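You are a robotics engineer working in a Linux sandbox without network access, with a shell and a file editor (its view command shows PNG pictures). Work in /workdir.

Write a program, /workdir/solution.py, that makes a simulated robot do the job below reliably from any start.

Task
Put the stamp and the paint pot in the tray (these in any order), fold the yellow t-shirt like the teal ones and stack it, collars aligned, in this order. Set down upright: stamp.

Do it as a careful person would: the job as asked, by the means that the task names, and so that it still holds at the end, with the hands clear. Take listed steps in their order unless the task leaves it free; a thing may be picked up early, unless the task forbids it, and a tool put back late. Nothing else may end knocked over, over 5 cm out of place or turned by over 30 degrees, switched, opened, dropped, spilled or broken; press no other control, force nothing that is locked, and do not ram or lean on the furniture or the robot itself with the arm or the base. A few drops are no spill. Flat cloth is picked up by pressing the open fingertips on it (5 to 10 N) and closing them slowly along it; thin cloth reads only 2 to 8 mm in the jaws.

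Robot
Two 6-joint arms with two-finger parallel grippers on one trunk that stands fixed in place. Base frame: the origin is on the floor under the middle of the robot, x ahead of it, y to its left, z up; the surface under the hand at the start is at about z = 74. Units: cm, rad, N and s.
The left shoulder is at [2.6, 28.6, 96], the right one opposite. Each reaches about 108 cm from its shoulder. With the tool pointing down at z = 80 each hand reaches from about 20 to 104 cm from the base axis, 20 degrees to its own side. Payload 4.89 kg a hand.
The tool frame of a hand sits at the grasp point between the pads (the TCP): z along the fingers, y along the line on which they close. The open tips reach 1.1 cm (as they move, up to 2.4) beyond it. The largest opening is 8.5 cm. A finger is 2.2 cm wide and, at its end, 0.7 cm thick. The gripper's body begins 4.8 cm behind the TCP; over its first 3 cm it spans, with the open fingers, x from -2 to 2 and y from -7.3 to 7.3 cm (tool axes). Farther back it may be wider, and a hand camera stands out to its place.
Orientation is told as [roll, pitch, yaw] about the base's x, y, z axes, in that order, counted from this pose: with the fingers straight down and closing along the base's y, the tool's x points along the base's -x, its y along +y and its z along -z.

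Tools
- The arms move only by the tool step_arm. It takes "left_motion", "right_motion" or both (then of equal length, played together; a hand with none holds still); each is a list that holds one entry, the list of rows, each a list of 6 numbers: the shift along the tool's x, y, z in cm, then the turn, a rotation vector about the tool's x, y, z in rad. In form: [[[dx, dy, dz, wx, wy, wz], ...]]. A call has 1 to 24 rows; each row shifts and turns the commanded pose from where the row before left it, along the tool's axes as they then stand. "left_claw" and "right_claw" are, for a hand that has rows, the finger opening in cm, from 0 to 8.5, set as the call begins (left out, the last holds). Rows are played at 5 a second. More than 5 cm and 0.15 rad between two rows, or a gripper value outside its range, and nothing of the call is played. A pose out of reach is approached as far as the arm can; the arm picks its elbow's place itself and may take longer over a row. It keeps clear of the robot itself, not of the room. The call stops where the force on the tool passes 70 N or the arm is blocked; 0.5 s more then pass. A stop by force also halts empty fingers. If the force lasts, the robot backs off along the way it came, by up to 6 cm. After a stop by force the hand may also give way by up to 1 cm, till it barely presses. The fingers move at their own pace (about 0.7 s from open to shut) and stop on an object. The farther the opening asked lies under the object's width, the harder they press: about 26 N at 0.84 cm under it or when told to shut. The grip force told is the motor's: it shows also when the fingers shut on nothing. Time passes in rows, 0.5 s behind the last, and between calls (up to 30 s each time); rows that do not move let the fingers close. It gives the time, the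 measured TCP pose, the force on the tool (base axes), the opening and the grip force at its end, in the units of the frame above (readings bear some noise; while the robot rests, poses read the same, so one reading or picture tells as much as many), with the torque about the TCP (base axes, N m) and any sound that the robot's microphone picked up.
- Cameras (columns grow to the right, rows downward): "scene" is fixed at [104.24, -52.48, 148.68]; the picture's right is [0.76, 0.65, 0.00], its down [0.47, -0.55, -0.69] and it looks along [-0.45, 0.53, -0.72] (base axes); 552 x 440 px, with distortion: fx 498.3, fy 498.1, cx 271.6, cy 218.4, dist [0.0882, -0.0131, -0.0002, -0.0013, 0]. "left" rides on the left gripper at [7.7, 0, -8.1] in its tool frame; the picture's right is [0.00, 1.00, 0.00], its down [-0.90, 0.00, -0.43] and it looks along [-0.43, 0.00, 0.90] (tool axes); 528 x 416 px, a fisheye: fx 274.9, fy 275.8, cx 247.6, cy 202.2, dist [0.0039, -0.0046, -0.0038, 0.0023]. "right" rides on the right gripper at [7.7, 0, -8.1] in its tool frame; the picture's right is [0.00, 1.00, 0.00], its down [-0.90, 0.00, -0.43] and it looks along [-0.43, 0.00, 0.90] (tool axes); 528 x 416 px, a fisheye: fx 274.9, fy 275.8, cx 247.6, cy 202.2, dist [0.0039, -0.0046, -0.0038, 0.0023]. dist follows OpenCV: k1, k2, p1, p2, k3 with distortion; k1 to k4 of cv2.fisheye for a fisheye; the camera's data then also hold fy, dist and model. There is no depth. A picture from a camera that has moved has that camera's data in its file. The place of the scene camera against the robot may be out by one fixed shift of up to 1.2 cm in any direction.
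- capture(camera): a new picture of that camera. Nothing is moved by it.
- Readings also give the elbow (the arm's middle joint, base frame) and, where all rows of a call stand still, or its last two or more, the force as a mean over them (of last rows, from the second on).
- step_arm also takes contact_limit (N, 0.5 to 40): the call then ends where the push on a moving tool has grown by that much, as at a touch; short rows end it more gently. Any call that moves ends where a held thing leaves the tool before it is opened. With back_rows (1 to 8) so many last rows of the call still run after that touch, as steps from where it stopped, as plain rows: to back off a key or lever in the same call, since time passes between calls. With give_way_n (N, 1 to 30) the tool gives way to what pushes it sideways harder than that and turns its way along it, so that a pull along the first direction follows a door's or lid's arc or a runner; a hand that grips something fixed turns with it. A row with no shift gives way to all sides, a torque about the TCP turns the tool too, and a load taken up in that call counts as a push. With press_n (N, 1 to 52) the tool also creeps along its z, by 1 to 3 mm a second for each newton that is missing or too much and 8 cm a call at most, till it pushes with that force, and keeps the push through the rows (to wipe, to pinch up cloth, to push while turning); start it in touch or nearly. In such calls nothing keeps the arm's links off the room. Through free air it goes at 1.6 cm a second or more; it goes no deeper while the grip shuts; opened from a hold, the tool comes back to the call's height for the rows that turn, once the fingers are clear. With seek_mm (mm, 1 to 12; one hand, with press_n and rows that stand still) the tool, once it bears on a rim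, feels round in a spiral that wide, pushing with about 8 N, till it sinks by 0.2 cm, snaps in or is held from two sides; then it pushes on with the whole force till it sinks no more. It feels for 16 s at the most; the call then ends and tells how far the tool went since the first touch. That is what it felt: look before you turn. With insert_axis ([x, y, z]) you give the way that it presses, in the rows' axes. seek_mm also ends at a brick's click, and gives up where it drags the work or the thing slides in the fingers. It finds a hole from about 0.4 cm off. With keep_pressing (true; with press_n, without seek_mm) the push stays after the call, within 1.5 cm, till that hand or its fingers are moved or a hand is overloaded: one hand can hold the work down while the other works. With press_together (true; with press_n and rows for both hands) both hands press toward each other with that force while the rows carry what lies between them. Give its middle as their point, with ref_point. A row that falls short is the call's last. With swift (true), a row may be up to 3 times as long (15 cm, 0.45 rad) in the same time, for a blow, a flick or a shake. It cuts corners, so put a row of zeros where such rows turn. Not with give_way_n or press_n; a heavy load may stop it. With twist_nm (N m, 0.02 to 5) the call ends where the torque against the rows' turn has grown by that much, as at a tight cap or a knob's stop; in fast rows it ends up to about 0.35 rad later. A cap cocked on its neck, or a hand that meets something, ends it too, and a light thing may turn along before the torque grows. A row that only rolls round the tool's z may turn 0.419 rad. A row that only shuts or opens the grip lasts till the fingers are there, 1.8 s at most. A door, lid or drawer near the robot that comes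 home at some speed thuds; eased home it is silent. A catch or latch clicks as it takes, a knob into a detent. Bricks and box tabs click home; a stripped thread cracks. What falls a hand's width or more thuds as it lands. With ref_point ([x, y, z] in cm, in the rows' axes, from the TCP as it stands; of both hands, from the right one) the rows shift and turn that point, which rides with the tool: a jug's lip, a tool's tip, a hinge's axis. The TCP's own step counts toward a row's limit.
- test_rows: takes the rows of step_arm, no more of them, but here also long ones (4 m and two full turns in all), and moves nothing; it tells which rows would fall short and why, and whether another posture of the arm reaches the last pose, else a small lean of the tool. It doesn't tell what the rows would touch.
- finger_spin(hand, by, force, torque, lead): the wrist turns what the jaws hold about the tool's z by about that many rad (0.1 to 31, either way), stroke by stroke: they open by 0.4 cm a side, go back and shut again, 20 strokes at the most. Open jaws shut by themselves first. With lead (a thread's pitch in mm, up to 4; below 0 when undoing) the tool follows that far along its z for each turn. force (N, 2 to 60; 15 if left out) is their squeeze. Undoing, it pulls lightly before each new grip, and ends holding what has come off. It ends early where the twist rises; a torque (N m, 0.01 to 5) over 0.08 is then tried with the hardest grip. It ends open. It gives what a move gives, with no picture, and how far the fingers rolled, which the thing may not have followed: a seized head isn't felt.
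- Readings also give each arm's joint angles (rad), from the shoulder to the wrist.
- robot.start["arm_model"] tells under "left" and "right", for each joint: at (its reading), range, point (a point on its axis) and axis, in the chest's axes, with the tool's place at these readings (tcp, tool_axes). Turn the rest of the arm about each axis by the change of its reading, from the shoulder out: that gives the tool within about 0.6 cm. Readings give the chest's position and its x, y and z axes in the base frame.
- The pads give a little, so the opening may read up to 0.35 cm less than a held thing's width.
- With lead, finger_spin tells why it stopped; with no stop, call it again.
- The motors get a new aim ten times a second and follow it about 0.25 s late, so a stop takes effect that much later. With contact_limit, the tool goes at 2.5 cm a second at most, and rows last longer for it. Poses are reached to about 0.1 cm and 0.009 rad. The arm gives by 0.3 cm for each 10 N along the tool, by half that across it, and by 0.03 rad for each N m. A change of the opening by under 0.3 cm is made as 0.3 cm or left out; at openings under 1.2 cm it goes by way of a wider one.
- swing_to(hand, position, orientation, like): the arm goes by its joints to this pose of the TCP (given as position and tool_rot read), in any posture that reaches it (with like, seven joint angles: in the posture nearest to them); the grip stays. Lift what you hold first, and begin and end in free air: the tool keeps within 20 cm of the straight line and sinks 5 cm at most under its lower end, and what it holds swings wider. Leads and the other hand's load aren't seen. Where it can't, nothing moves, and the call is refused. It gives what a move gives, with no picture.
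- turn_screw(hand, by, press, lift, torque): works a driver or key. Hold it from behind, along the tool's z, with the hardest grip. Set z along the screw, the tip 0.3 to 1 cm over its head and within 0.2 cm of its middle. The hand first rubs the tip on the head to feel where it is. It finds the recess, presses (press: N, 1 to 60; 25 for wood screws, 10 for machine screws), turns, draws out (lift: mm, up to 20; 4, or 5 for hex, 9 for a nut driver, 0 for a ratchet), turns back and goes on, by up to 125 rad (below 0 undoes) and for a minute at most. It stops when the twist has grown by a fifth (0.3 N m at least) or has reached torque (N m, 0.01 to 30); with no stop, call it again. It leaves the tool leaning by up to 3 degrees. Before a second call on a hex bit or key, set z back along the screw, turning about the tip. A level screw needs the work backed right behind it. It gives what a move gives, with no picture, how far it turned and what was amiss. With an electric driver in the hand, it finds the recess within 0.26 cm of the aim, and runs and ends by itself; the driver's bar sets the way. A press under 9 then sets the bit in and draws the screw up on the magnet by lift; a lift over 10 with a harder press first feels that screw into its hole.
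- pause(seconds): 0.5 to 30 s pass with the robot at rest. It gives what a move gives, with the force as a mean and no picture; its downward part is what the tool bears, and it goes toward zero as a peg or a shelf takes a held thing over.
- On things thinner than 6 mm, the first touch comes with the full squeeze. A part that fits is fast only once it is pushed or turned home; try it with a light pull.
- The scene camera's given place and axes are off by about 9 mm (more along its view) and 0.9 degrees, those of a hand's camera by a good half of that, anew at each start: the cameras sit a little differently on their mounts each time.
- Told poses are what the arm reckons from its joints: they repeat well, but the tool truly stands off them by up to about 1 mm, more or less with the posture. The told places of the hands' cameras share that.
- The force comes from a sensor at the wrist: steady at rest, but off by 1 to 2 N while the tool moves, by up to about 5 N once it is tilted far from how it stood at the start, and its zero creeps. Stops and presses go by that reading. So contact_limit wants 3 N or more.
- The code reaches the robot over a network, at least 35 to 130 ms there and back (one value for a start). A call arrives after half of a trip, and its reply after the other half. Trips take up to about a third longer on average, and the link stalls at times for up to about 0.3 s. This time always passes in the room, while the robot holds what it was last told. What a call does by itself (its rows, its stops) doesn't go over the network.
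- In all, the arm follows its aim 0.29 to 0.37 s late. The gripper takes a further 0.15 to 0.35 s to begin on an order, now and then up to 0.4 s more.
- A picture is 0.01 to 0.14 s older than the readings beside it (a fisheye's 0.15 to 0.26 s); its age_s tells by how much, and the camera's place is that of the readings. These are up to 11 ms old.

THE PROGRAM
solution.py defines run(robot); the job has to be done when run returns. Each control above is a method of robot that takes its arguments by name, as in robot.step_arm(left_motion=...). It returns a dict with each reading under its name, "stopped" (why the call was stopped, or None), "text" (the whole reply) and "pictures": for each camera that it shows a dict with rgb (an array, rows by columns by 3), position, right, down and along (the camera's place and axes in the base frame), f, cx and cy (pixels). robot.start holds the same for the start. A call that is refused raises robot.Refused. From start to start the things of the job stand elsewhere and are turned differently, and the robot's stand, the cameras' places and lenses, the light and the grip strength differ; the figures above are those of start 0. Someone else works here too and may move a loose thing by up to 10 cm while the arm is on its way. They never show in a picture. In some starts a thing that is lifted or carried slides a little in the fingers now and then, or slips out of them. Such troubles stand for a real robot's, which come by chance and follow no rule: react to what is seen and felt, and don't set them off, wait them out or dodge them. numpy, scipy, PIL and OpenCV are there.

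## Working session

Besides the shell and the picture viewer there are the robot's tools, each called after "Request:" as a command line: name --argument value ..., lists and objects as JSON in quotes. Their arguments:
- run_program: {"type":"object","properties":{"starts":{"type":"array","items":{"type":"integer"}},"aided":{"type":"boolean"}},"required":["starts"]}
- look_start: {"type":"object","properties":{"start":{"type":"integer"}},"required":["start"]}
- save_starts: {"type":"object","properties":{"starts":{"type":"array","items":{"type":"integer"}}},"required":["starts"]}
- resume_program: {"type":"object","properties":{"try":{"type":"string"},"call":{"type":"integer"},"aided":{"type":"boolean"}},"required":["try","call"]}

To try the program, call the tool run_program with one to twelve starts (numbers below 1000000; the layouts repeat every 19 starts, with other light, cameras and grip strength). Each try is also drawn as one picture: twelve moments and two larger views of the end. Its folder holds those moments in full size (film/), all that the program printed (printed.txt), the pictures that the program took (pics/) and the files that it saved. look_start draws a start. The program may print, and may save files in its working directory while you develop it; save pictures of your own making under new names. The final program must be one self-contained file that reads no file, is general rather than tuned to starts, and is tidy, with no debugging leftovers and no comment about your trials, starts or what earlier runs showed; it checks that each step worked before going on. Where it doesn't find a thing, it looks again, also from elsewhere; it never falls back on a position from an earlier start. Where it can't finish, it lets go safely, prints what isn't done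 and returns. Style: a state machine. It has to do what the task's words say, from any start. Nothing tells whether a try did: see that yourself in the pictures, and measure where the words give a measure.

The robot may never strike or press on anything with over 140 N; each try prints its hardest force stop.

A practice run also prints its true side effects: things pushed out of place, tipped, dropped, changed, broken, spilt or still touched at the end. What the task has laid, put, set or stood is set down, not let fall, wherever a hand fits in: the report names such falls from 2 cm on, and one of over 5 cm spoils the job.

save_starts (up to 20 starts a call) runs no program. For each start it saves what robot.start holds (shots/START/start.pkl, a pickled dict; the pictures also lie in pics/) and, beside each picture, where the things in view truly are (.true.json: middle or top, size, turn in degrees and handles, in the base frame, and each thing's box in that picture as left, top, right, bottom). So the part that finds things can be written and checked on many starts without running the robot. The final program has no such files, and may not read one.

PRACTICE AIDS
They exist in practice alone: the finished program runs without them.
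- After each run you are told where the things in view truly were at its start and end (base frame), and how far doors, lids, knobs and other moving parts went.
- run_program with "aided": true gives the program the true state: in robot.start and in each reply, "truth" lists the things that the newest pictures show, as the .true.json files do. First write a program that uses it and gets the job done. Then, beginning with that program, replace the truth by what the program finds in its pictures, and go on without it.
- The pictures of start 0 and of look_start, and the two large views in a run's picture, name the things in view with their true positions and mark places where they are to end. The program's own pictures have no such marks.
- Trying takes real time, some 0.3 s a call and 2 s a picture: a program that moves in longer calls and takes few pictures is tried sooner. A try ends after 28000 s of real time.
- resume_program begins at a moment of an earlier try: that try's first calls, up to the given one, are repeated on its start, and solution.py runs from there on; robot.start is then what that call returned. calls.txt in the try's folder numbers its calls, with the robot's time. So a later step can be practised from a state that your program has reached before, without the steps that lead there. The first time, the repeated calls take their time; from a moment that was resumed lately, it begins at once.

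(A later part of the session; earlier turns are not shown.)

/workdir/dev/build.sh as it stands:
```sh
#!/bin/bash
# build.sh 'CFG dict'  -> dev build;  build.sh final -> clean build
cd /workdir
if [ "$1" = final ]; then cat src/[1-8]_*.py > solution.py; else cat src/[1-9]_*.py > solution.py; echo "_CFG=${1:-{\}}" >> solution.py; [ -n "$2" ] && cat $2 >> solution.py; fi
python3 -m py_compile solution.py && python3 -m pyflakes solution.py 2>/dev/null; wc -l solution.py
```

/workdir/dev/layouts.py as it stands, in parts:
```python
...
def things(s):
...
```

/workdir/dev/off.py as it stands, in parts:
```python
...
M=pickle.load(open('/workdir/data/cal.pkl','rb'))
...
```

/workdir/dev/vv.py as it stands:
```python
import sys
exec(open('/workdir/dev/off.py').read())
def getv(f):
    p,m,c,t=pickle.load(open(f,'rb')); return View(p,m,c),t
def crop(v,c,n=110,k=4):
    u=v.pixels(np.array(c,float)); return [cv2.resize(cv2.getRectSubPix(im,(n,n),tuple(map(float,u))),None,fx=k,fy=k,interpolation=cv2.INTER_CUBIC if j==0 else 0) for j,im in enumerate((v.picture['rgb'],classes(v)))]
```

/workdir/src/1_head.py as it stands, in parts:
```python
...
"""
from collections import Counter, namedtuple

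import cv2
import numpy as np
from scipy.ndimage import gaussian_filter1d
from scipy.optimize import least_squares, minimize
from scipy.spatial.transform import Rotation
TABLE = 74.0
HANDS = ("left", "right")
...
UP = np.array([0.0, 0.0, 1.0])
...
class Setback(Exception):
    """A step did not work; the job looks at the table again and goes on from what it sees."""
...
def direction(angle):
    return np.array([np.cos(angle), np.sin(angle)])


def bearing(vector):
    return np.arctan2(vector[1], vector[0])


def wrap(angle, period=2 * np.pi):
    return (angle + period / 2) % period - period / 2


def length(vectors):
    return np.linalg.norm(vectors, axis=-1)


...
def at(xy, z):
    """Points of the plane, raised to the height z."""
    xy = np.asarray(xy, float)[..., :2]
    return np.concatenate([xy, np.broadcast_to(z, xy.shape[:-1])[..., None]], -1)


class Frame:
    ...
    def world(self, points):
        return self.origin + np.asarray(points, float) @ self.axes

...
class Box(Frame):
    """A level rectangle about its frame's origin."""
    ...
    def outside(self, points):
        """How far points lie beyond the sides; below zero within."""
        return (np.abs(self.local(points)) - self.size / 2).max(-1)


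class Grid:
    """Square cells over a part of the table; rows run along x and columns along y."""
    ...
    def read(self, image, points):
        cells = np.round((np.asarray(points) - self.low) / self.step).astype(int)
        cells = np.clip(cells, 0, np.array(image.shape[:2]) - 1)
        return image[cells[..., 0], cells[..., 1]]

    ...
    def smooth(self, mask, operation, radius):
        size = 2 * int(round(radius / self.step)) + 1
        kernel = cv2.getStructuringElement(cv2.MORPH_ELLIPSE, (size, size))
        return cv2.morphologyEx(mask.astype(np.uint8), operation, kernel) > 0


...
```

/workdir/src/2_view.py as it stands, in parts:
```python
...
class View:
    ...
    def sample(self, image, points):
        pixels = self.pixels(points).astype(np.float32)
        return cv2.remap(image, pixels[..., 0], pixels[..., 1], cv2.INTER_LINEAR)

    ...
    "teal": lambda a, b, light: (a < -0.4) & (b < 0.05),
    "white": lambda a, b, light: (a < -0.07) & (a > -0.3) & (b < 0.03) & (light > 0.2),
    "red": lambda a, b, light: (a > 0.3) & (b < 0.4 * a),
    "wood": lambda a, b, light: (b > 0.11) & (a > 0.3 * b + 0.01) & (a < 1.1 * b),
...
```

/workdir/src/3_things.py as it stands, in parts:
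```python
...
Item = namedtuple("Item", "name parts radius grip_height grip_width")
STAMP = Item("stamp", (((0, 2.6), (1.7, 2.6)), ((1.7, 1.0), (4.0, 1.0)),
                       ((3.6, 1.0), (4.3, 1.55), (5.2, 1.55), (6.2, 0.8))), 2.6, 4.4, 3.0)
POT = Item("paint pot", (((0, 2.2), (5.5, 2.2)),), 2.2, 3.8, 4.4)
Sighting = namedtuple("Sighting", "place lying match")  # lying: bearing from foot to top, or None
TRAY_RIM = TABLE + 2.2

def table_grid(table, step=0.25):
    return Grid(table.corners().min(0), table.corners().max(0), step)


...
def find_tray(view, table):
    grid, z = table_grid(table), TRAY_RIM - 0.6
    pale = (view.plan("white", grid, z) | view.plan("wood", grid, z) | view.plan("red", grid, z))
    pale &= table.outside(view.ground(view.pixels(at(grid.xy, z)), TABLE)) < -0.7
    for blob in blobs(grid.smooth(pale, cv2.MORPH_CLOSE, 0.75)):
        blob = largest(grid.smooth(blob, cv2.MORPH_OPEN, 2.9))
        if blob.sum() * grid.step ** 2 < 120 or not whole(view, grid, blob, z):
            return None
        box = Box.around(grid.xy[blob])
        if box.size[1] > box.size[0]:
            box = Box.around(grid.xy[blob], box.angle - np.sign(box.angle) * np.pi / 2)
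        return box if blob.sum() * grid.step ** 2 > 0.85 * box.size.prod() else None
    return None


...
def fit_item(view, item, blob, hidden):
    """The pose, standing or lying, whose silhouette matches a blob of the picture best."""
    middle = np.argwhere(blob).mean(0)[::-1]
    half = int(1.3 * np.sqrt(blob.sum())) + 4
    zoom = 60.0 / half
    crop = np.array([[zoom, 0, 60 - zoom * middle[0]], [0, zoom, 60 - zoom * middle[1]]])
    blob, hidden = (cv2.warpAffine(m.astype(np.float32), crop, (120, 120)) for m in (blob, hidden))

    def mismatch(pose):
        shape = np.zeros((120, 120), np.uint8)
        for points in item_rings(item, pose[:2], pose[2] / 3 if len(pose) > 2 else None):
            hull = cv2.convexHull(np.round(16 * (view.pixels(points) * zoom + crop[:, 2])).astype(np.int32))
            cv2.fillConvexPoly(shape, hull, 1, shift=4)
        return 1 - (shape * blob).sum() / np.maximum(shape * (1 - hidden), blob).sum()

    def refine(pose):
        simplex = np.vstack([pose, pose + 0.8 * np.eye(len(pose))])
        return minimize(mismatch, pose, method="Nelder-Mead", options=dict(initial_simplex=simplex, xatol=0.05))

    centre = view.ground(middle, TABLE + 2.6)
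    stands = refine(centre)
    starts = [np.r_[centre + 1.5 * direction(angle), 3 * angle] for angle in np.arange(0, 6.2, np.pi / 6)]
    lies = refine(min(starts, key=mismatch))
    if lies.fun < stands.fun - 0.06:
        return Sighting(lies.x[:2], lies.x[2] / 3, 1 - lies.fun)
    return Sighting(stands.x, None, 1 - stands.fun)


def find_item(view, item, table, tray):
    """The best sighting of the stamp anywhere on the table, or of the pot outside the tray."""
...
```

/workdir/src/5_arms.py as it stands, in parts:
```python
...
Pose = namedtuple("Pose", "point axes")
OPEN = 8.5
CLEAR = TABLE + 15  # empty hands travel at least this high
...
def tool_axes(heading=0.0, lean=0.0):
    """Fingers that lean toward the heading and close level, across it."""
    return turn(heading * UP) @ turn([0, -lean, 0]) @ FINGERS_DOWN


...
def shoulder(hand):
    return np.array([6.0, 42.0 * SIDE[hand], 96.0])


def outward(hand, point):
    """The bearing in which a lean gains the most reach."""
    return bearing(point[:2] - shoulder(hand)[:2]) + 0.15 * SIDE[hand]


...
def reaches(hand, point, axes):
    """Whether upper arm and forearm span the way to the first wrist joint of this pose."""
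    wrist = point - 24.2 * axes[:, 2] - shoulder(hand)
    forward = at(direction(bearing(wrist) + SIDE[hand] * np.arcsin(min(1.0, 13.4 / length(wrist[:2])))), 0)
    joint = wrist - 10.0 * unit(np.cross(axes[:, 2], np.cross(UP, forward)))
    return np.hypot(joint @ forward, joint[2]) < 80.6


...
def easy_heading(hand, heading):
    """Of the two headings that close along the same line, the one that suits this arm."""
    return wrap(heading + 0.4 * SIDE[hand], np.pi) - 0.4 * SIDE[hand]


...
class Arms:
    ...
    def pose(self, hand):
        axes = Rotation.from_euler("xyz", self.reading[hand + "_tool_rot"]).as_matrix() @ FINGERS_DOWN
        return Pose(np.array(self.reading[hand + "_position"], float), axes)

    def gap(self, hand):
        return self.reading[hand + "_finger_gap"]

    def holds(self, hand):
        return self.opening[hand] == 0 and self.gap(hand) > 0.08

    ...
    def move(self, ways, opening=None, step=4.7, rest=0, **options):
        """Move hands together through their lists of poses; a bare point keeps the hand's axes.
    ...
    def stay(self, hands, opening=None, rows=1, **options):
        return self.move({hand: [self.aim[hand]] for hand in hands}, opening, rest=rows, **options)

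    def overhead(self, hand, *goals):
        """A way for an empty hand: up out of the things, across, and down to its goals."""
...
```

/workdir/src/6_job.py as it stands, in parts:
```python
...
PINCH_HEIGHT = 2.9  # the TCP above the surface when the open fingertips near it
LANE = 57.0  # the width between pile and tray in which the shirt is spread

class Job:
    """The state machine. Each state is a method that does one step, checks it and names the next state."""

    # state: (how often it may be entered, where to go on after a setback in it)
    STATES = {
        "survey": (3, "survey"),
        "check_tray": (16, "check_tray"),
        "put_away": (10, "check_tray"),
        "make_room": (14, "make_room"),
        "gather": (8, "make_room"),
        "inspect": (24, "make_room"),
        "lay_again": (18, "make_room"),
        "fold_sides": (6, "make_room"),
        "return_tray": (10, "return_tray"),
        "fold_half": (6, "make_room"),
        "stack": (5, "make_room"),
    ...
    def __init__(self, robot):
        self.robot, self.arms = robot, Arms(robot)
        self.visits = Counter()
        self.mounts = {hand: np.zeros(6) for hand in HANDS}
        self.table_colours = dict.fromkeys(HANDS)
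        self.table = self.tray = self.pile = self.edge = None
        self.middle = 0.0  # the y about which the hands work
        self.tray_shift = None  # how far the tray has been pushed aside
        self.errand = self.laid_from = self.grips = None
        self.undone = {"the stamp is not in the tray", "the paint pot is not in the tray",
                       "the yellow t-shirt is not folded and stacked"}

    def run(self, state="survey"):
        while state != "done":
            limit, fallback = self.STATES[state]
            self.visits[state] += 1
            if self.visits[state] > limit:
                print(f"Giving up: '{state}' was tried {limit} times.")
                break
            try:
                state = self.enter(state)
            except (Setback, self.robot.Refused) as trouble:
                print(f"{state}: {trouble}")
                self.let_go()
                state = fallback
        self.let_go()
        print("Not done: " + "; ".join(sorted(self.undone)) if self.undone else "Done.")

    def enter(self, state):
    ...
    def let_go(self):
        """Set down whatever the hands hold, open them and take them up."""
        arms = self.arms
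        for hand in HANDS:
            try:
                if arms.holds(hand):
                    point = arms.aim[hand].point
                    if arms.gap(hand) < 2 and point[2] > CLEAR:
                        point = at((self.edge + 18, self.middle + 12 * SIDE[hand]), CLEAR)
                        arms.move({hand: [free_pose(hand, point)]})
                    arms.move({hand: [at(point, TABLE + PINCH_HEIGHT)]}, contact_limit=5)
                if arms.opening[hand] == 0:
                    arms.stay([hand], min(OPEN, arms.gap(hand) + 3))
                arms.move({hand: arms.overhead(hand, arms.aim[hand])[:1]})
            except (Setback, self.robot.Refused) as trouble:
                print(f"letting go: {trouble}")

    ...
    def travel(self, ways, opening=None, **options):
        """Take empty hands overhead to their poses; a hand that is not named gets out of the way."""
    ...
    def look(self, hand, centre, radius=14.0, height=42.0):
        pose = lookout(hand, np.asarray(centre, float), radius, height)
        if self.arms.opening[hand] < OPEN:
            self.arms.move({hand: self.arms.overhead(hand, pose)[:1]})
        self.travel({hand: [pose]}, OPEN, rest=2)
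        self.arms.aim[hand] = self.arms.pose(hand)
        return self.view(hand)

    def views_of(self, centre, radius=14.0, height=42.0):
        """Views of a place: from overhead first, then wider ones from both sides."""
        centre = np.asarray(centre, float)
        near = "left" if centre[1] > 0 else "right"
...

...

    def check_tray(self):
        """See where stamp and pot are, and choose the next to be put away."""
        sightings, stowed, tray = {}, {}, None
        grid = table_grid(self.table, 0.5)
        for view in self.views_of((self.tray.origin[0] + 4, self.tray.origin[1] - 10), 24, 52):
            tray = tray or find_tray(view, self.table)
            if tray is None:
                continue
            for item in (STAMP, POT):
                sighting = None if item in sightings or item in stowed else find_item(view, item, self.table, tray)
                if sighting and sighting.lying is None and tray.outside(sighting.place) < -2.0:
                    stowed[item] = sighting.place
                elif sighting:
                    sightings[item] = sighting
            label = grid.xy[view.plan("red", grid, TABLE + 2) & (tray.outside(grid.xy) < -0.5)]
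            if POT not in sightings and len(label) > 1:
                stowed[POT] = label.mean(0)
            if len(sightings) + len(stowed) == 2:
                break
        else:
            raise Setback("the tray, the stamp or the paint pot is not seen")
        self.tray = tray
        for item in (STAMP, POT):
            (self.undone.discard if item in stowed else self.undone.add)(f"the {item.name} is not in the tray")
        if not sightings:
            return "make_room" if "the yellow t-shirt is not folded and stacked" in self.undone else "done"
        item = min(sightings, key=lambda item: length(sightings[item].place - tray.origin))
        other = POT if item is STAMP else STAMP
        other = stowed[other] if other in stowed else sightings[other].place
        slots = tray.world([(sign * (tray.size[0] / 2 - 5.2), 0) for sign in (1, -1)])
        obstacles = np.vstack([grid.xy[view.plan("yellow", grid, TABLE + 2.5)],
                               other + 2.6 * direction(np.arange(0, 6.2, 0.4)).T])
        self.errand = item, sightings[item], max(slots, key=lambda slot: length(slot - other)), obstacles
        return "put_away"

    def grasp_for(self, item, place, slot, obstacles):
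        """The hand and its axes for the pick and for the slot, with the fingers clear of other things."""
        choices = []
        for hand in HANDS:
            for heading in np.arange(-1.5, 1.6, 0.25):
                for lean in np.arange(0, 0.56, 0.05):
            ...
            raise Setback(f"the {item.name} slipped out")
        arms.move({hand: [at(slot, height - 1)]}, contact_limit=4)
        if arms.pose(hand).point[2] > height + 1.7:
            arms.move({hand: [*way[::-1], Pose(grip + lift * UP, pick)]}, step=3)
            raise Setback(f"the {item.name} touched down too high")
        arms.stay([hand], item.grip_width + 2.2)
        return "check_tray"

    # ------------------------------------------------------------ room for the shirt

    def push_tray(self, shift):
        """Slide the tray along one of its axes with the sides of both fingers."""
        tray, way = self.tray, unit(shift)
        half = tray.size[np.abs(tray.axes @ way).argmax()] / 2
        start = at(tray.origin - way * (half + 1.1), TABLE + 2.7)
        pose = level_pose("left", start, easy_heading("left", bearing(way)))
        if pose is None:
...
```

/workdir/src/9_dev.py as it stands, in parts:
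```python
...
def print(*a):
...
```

View /workdir/viz/a.png

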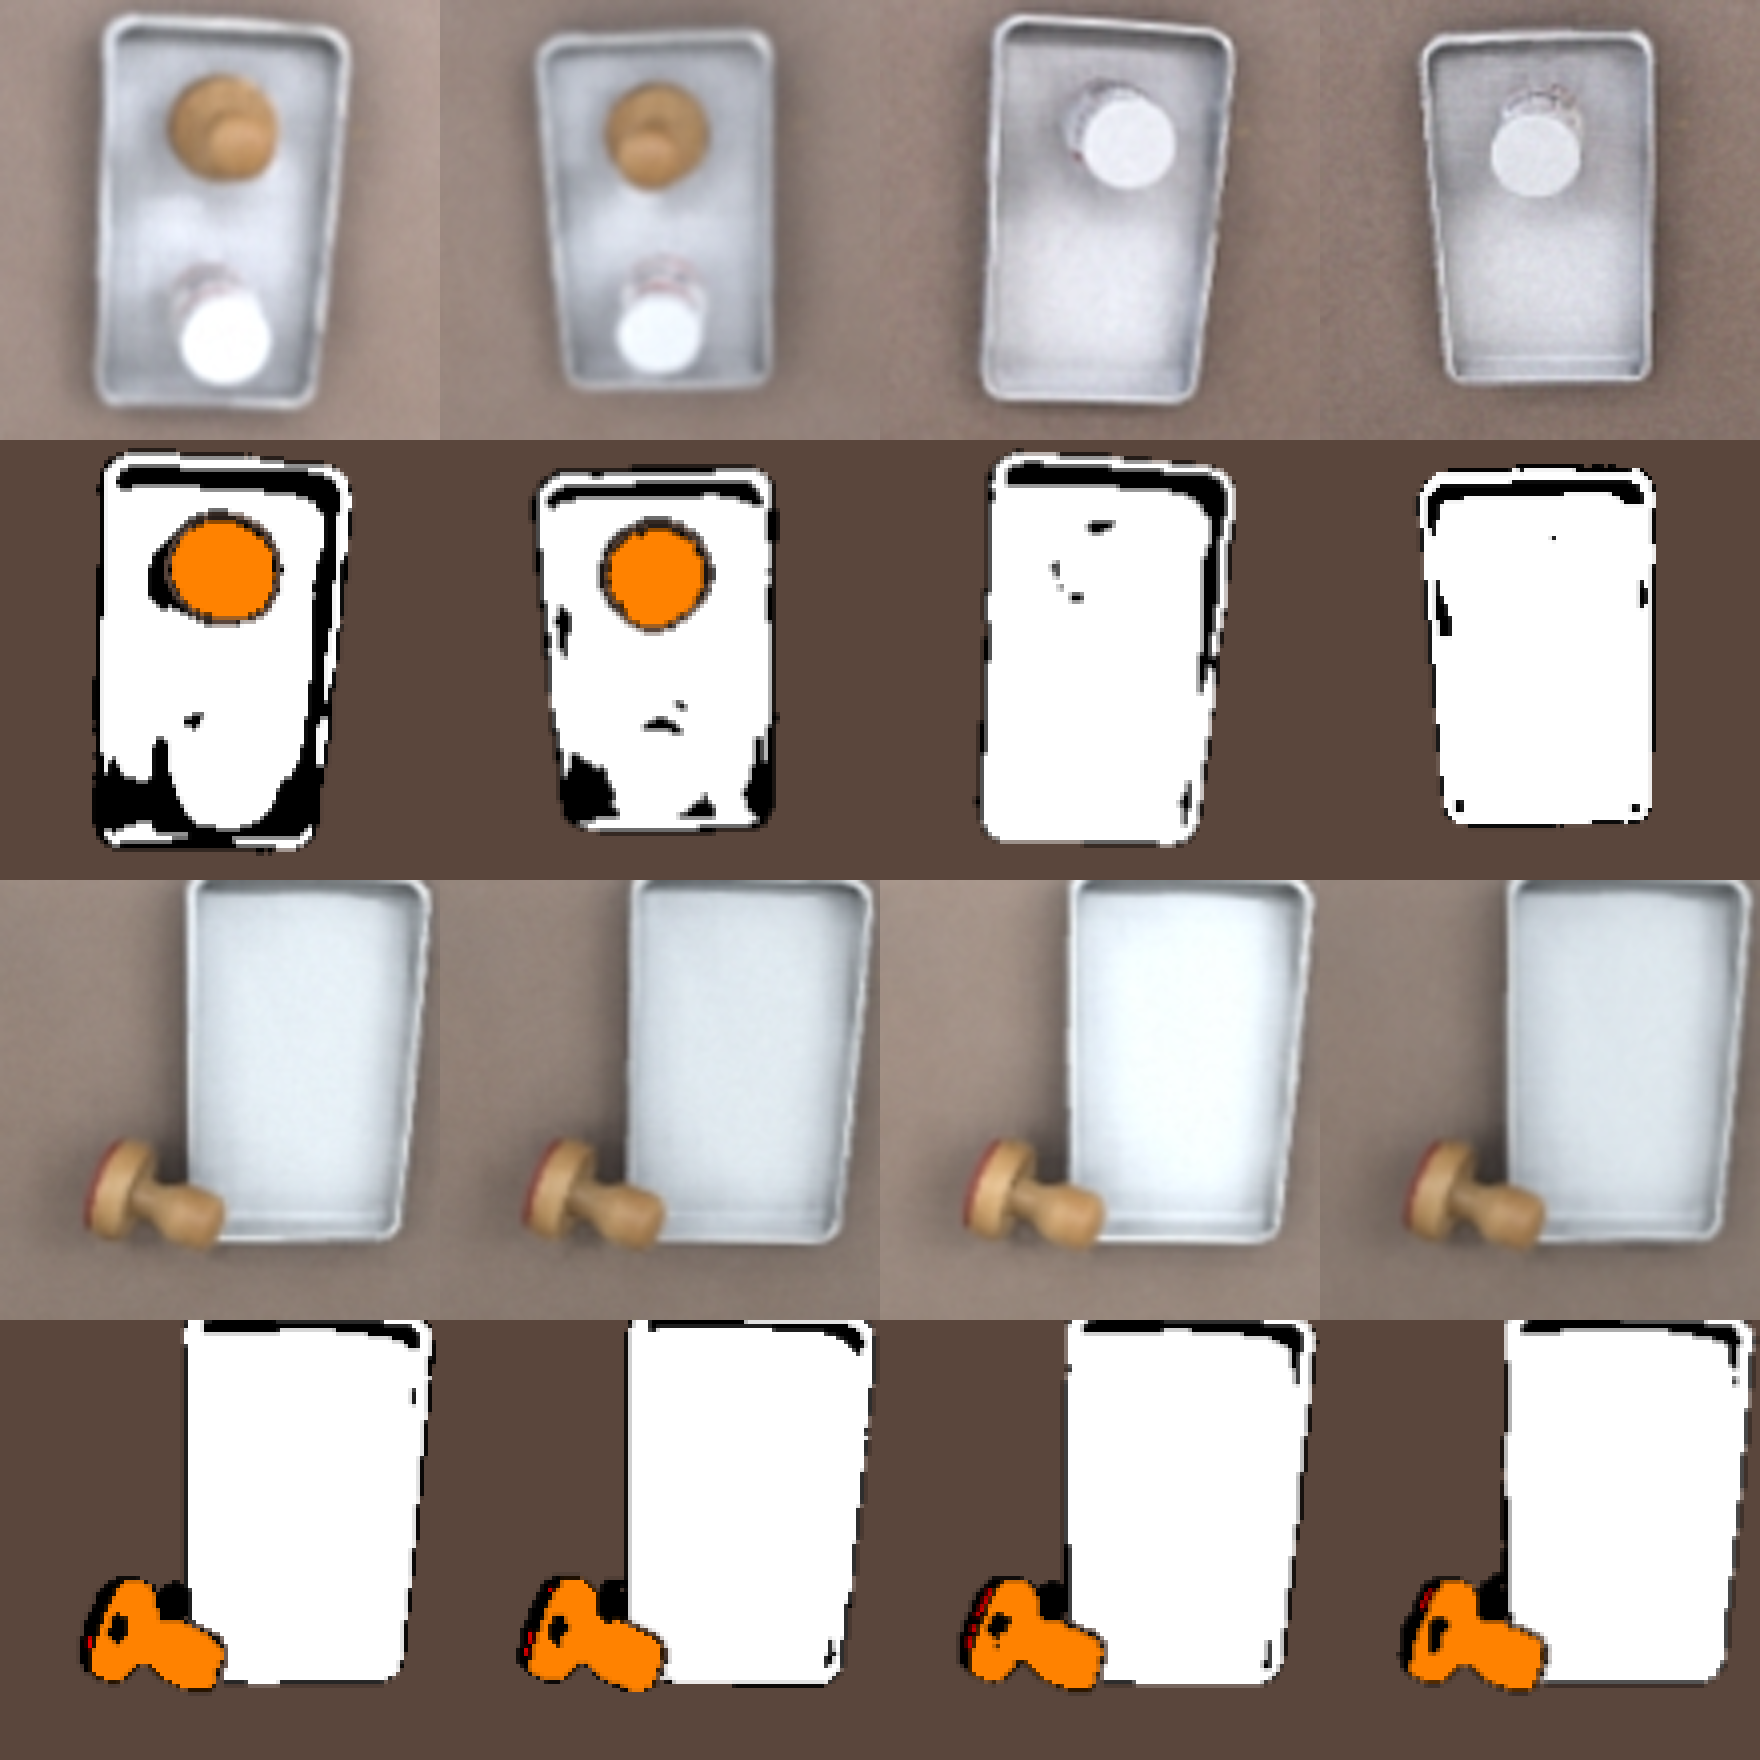

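```bash
cd /workdir; python3 - <<'E'
s=open('src/2_view.py').read()
s=s.replace('''    "white": lambda a, b, light: (a < -0.07) & (a > -0.3) & (b < 0.03) & (light > 0.2),
''','''    "grey": lambda a, b, light: (a < -0.07) & (a > -0.3) & (b < 0.03),
    "white": lambda a, b, light: (a < -0.07) & (a > -0.3) & (b < 0.03) & (light > 0.2),
''')
open('src/2_view.py','w').write(s)
s=open('src/3_things.py').read()
s=s.replace('''(view.plan("white", grid, z) | view.plan("wood", grid, z) | view.plan("red", grid, z))''','''view.plan("grey", grid, z) | view.plan("wood", grid, z) | view.plan("red", grid, z)''')
s=s.replace('''STAMP = Item("stamp", (((0, 2.6), (1.7, 2.6)), ((1.7, 1.0), (4.0, 1.0)),
                       ((3.6, 1.0), (4.3, 1.55), (5.2, 1.55), (6.2, 0.8))), 2.6, 4.4, 3.0)''','''STAMP = Item("stamp", (((0.4, 2.6), (1.7, 2.6)), ((1.7, 0.9), (3.0, 0.9)),
                       ((2.9, 0.9), (4.0, 1.55), (5.6, 1.55), (6.3, 1.1))), 2.6, 4.4, 3.0)''')
s=s.replace('''    if lies.fun < stands.fun - 0.06:
        return Sighting(lies.x[:2], lies.x[2] / 3, 1 - lies.fun)
    return Sighting(stands.x, None, 1 - stands.fun)
''','''    if lies.fun > stands.fun - 0.04:
        return Sighting(stands.x, None, 1 - stands.fun)
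    place, lying = lies.x[:2], lies.x[2] / 3
    if item is POT:  # its silhouette is the same from both ends, but the lid is the paler one
        along = np.linspace(-3.3, 1.2, 10)[None, :, None] * direction(lying)
        light = view.sample(view.colour, at(place + along, TABLE + 2 * item.radius))[0, :, 2]
        if light[:3].mean() > light[-3:].mean():
            place, lying = place + (5.5 - 2 * item.grip_height) * direction(lying), lying + np.pi
    return Sighting(place, wrap(lying), 1 - lies.fun)
''')
s+='''def find_stowed_pot(view, tray):
    """The place of the pot in the tray, by the round edge of its lid or else by its red label."""
    grid = Grid(tray.origin - 12, tray.origin + 12, 0.15)
    inside = tray.outside(grid.xy) < -2.0
    light = view.sample(view.colour, at(grid.xy, TABLE + 5.9))[..., 2]
    slopes = np.gradient(light, grid.step)
    ring = direction(np.linspace(0, 2 * np.pi, 32, endpoint=False)).T
    falls = [np.roll(-(way[0] * slopes[0] + way[1] * slopes[1]), np.round(-POT.radius * way / grid.step).astype(int),
                     (0, 1)) for way in ring]
    roundness = np.tanh(np.array(falls) / 0.15).mean(0) * inside
    if roundness.max() > 0.6:
        return grid.xy[np.unravel_index(roundness.argmax(), roundness.shape)]
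    beside_stamp = grid.smooth(grid.smooth(view.plan("wood", grid, TABLE + 2), cv2.MORPH_OPEN, 0.6), cv2.MORPH_DILATE, 2)
    label = grid.xy[view.plan("red", grid, TABLE + 2) & (tray.outside(grid.xy) < -0.5) & ~beside_stamp]
    return label.mean(0) if len(label) * grid.step ** 2 > 0.6 else None


'''
open('src/3_things.py','w').write(s)

s=open('src/6_job.py').read()
a=s.index('    def check_tray(self):'); b=s.index('    # ------------------------------------------------------------ room for the shirt')
s=s[:a]+'''    def check_tray(self):
        """See where stamp and pot are, and choose the next to be put away."""
        loose, stowed, tray = {}, {}, None
        for view in self.views_of(self.tray.origin + (4, -10), 24, 52):
            tray = tray or find_tray(view, self.table)
            for item in {STAMP, POT} - {*loose, *stowed} if tray else ():
                sighting = find_item(view, item, self.table, tray)
                if sighting and sighting.lying is None and tray.outside(sighting.place) < -2.0:
                    stowed[item] = sighting.place
                elif sighting:
                    loose[item] = sighting
                elif item is POT and (place := find_stowed_pot(view, tray)) is not None:
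                    stowed[item] = place
            if len(loose) + len(stowed) == 2:
                break
        else:
            raise Setback("the tray, the stamp or the paint pot is not seen")
        self.tray, self.stowed = tray, [item.name for item in stowed]
        if not loose:
            return "done" if self.stacked else "make_room"
        item = min(loose, key=lambda item: length(loose[item].place - tray.origin))
        other = POT if item is STAMP else STAMP
        other = stowed[other] if other in stowed else loose[other].place
        slots = tray.world([(sign * (tray.size[0] / 2 - 5.2), 0) for sign in (1, -1)])
        grid = table_grid(self.table, 0.7)
        tall = view.plan("yellow", grid, TABLE + 2.5) | view.plan("teal", grid, TABLE + 3)
        obstacles = np.vstack([grid.xy[tall], other + 2.6 * direction(np.arange(0, 6.2, 0.4)).T])
        self.errand = Errand(item, loose[item], max(slots, key=lambda slot: length(slot - other)), obstacles)
        return "put_away"

    def free_spot(self):
        """A clear place near the table's edge, where both hands can work."""
        spots = np.array([(self.edge + x, y) for x in (9, 13) for y in range(-20, 37, 2)], float)
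        room = np.minimum(length(spots[:, None] - self.errand.obstacles).min(1), self.tray.outside(spots))
        return spots[np.argmax(np.minimum(room, 11) - 0.03 * length(spots - self.errand.sighting.place))]

    def plan_upright(self, goal, floor):
        """A hand and its poses to take a standing item to a goal, with the fingers clear of other things."""
        item, sighting, _, obstacles = self.errand
        start, end = at(sighting.place, TABLE + item.grip_height), at(goal, floor + item.grip_height)
        plans = []
        for hand, heading, lean in product(HANDS, np.arange(-1.5, 1.6, 0.25), np.arange(0, 0.56, 0.05)):
            pick = Pose(start, tool_axes(heading, lean))
            drop = Pose(end, tool_axes(np.clip(outward(hand, goal) if lean else 0.0, heading - 1, heading + 1), lean))
            if all(reaches(hand, pose.point + lift * UP, pose.axes) for pose in (pick, drop) for lift in (0, 5)):
                fingers = sighting.place + np.outer((1, -1), pick.axes[:2, 1]) * (item.grip_width / 2 + 2)
                room = length(obstacles[:, None] - fingers).min()
                plans.append((3 * lean + 0.3 * abs(heading) + max(0, 3.5 - room) + (hand == "right"), hand, pick, drop))
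        return min(plans, key=lambda plan: plan[0])[1:] if plans else None

    def plan_fallen(self):
        """A hand and its poses to stand a fallen item up, or first to lay it crosswise in a clear place."""
        item, (place, lying, _), _, obstacles = self.errand
        spot = self.free_spot()
        hands = sorted(HANDS, key=lambda hand: length(place - shoulder(hand)[:2]))
        if abs(np.sin(lying)) > 0.6 and min(length(obstacles - place).min(), self.tray.outside(place)) > 5.5:
            slanted, righted = tool_axes(lying, -0.77), tool_axes(0.0, 0.68)
            pick = Pose(at(place, TABLE + 2.2) - 0.9 * slanted[:, 2], slanted)
            drop = Pose(at(spot, TABLE + item.grip_height) - 0.9 * righted[:, 2], righted)
            for hand in hands:
                if reaches(hand, pick.point, pick.axes):
                    return hand, pick, drop
        for hand, lean in product(hands, np.arange(0, 0.56, 0.05)):
            heading = easy_heading(hand, lying)
            pick = Pose(at(place, TABLE + 2.9), tool_axes(heading, lean))
            if reaches(hand, pick.point, pick.axes):
                return hand, pick, Pose(at(spot, TABLE + 2.9), tool_axes(np.copysign(np.pi / 2, heading), lean))
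        return None

    def carry_way(self, start, goal):
        """A place to carry an item through, and how high: low wherever there is a way round things."""
        def room(points):
            return length(points[:, None] - self.errand.obstacles).min()

        needed = min(self.errand.item.radius + 2.0, room(np.array([start, goal])) - 0.4)
        across = direction(bearing(goal - start) + np.pi / 2)
        for detour, share in product((0, 4, -4, 8, -8), (0.5, 0.15)):
            via = start + share * (goal - start) + detour * across
            if room(np.vstack([np.linspace(start, via, 12), np.linspace(via, goal, 12)])) > needed:
                return via, 3.8
        return (start + goal) / 2, 9.5

    def put_away(self):
        """Take the chosen item to its slot, or a step toward it, and set it down by touch."""
        item, sighting, slot, _ = self.errand
        arms, stands = self.arms, sighting.lying is None
        if stands:
            plan = self.plan_upright(slot, TRAY_FLOOR) or self.plan_upright(self.free_spot(), TABLE)
        else:
            plan = self.plan_fallen()
        if plan is None:
            raise Setback(f"the {item.name} is out of reach")
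        hand, pick, drop = plan
        self.travel({hand: [Pose(pick.point - 10 * pick.axes[:, 2], pick.axes)]}, OPEN, rest=2)
        closer = find_item(self.view(hand), item, self.table, self.tray)
        if closer is None and stands:
            raise Setback(f"the {item.name} is no longer where it was")
        closer = closer or sighting
        if (closer.lying is None) != stands or length(closer.place - sighting.place) > 2.5:
            self.errand = self.errand._replace(sighting=closer)
            return "put_away"
        grip = pick.point + at(closer.place - sighting.place, 0)
        arms.move({hand: [grip - 6 * pick.axes[:, 2]]}, item.grip_width + 2.6)
        arms.move({hand: [grip]}, contact_limit=6)
        early = arms.aim[hand].point - grip
        if length(early) > (1.0 if stands else 2.0):
            raise Setback(f"the fingers met something on their way to the {item.name}")
        arms.stay([hand], 0)
        if abs(arms.gap(hand) - item.grip_width + 0.15) > (0.6 if stands else 1.4):
            raise Setback(f"the {item.name} is not between the fingers")
        via, lift = self.carry_way(grip[:2], drop.point[:2])
        way = [at(place, grip[2] + early[2] + lift) for place in (grip, via, drop.point)]
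        arms.move({hand: [*way[:2], Pose(way[2], drop.axes), drop.point + 3.4 * UP]}, step=2)
        if not arms.holds(hand):
            raise Setback(f"the {item.name} slipped out")
        arms.move({hand: [drop.point - (1.4 if stands else 0.4) * UP]}, contact_limit=4)
        if stands and arms.aim[hand].point[2] > drop.point[2] + early[2] + 1.3:
            arms.move({hand: [way[2], way[1], Pose(way[0], pick.axes)]}, step=2)
            raise Setback(f"the {item.name} touched down too high")
        arms.stay([hand], item.grip_width + (2.2 if stands else 3.5))
        return "check_tray"

'''+s[b:]
s=s.replace('''        self.undone = {"the stamp is not in the tray", "the paint pot is not in the tray",
                       "the yellow t-shirt is not folded and stacked"}
''','''        self.stowed, self.stacked = [], False
''').replace('''        print("Not done: " + "; ".join(sorted(self.undone)) if self.undone else "Done.")
''','''        undone = [f"the {item.name} is not in the tray" for item in (STAMP, POT) if item.name not in self.stowed]
        undone += ["the yellow t-shirt is not folded and stacked neatly"] * (not self.stacked)
        undone += ["the tray is not back in its place"] * (self.tray_home is not None)
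        print("Not done: " + "; ".join(undone) if undone else "Done.")
''').replace('tray_shift','tray_home').replace("# how far the tray has been pushed aside","# where the tray stood, while it is pushed aside").replace('"put_away": (10','"put_away": (16')
s=s.replace('''LANE = 57.0''','''Errand = namedtuple("Errand", "item sighting slot obstacles")
LANE = 57.0''')
s=s.replace('''                arms.move({hand: arms.overhead(hand, arms.aim[hand])[:1]})
''','''                if arms.aim[hand].point[2] < CLEAR:
                    arms.move({hand: arms.overhead(hand, arms.aim[hand])[:1]})
''').replace('''        if self.arms.opening[hand] < OPEN:
''','''        if self.arms.opening[hand] < OPEN and self.arms.aim[hand].point[2] < TABLE + 7:
''')
open('src/6_job.py','w').write(s)
s=open('src/3_things.py').read().replace("TRAY_RIM = TABLE + 2.2","TRAY_FLOOR, TRAY_RIM = TABLE + 0.4, TABLE + 2.2"); open('src/3_things.py','w').write(s)
s=open('src/1_head.py').read().replace("from collections import Counter, namedtuple\n","from collections import Counter, namedtuple\nfrom itertools import product\n").replace("from scipy.ndimage import gaussian_filter1d\n",""); open('src/1_head.py','w').write(s)
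E
cat > /tmp/t.py <<'E'
exec(open('/workdir/dev/vv.py').read())
src=open('src/3_things.py').read(); a=src.index('def find_stowed_pot'); exec(src[a:].replace("    if roundness.max() > 0.6:","    R.append(roundness.max())\n    if roundness.max() > 0.6:"))
for s in (0,4,7,11,12,16):
    table=Box(*M[s][:3]); out=[]
    for f in sorted(glob.glob(f'runs/019_start{s}/v*.pkl'))[7:18]:
        v,t=getv(f); T={x['name']:x for x in t if 'centre' in x}; tr=find_tray(v,table); R=[]
        st=find_item(v,STAMP,table,tr)
        o='' if st is None or 'stamp' not in T else f"s{length(st.place-T['stamp']['centre'][:2]):.1f}/{st.match:.2f}{'' if st.lying is None else 'L%.1f'%st.lying}"
        if tr is not None and 'paint pot' in T:
            p=find_stowed_pot(v,tr); c=T['paint pot']['centre'][:2]; o+=f" {'IN' if tr.outside(c)<0 else 'out'} {R[0]:.2f}"+('' if p is None else f" e{length(p-c):.1f}")
        out.append(o)
    print(s,' | '.join(out))
E
python3 /tmp/t.py;  dev/build.sh "{'stop':['gather']}"
```

```text
0 s0.2/0.93 | s0.1/0.94 | s0.2/0.93 out 0.49 e67.2 | s0.3/0.96 | s0.3/0.78 out 0.53 e67.1 | s0.1/0.81 IN 0.85 e0.2 | s0.3/0.80 IN 0.97 e0.2
4 s0.1/0.94 out 0.52 | s0.1/0.96 | s0.3/0.76 out 0.51 |  | s0.3/0.77 IN 0.98 e0.1 | s0.1/0.70 IN 0.99 e0.2 | s0.7/0.72 out 0.52 e81.6 | s0.3/0.76 IN 0.96 e0.2 | s0.1/0.72 IN 0.97 e0.1 | s0.7/0.71 out 0.50 e81.6 | s0.1/0.75 IN 0.98 e0.1
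7 s0.2/0.94 out 0.52 |  | s0.1/0.94 IN 0.94 e0.2 | s0.2/0.92 IN 0.92 e0.2 | s0.1/0.94 IN 0.91 e0.4 | s0.3/0.93 IN 0.95 e0.3 | s0.2/0.93 IN 0.94 e0.3 | s0.1/0.94 IN 0.91 e0.4 | s0.2/0.94 IN 0.97 e0.3 | s0.3/0.93 IN 0.91 e0.2 | s0.1/0.95 IN 0.92 e0.4
11 s0.2/0.94 out 0.54 | s0.2/0.93 | s1.5/0.83L1.1 out 0.52 | s1.5/0.81L1.1 out 0.53 | s1.4/0.81L1.1 out 0.53 | s1.5/0.83L1.1 out 0.53 | s1.5/0.83L1.1 out 0.54 | s1.5/0.82L1.1 out 0.53 | s1.5/0.81L1.1 out 0.53 | s1.5/0.83L1.1 out 0.51 | s1.5/0.81L1.1 out 0.51
12 s0.1/0.91 | s0.1/0.96 | s0.2/0.80 | s0.8/0.70 | s0.0/0.77 out 0.47 e57.1 | s0.1/0.82 IN 0.93 e0.1 | s0.5/0.82 IN 0.96 e0.2 | s0.3/0.76 IN 0.97 e0.1 | s0.7/0.77 out 0.47 e77.2
16 s0.2/0.95 out 0.52 | s0.2/0.97 | s0.2/0.78 out 0.59 | s0.8/0.85 | s0.2/0.80 IN 0.99 e0.2 | s0.3/0.84 IN 0.99 e0.1 | s0.2/0.82 IN 0.98 e0.1 | s0.5/0.80 IN 0.99 e0.1
1349 solution.py
```

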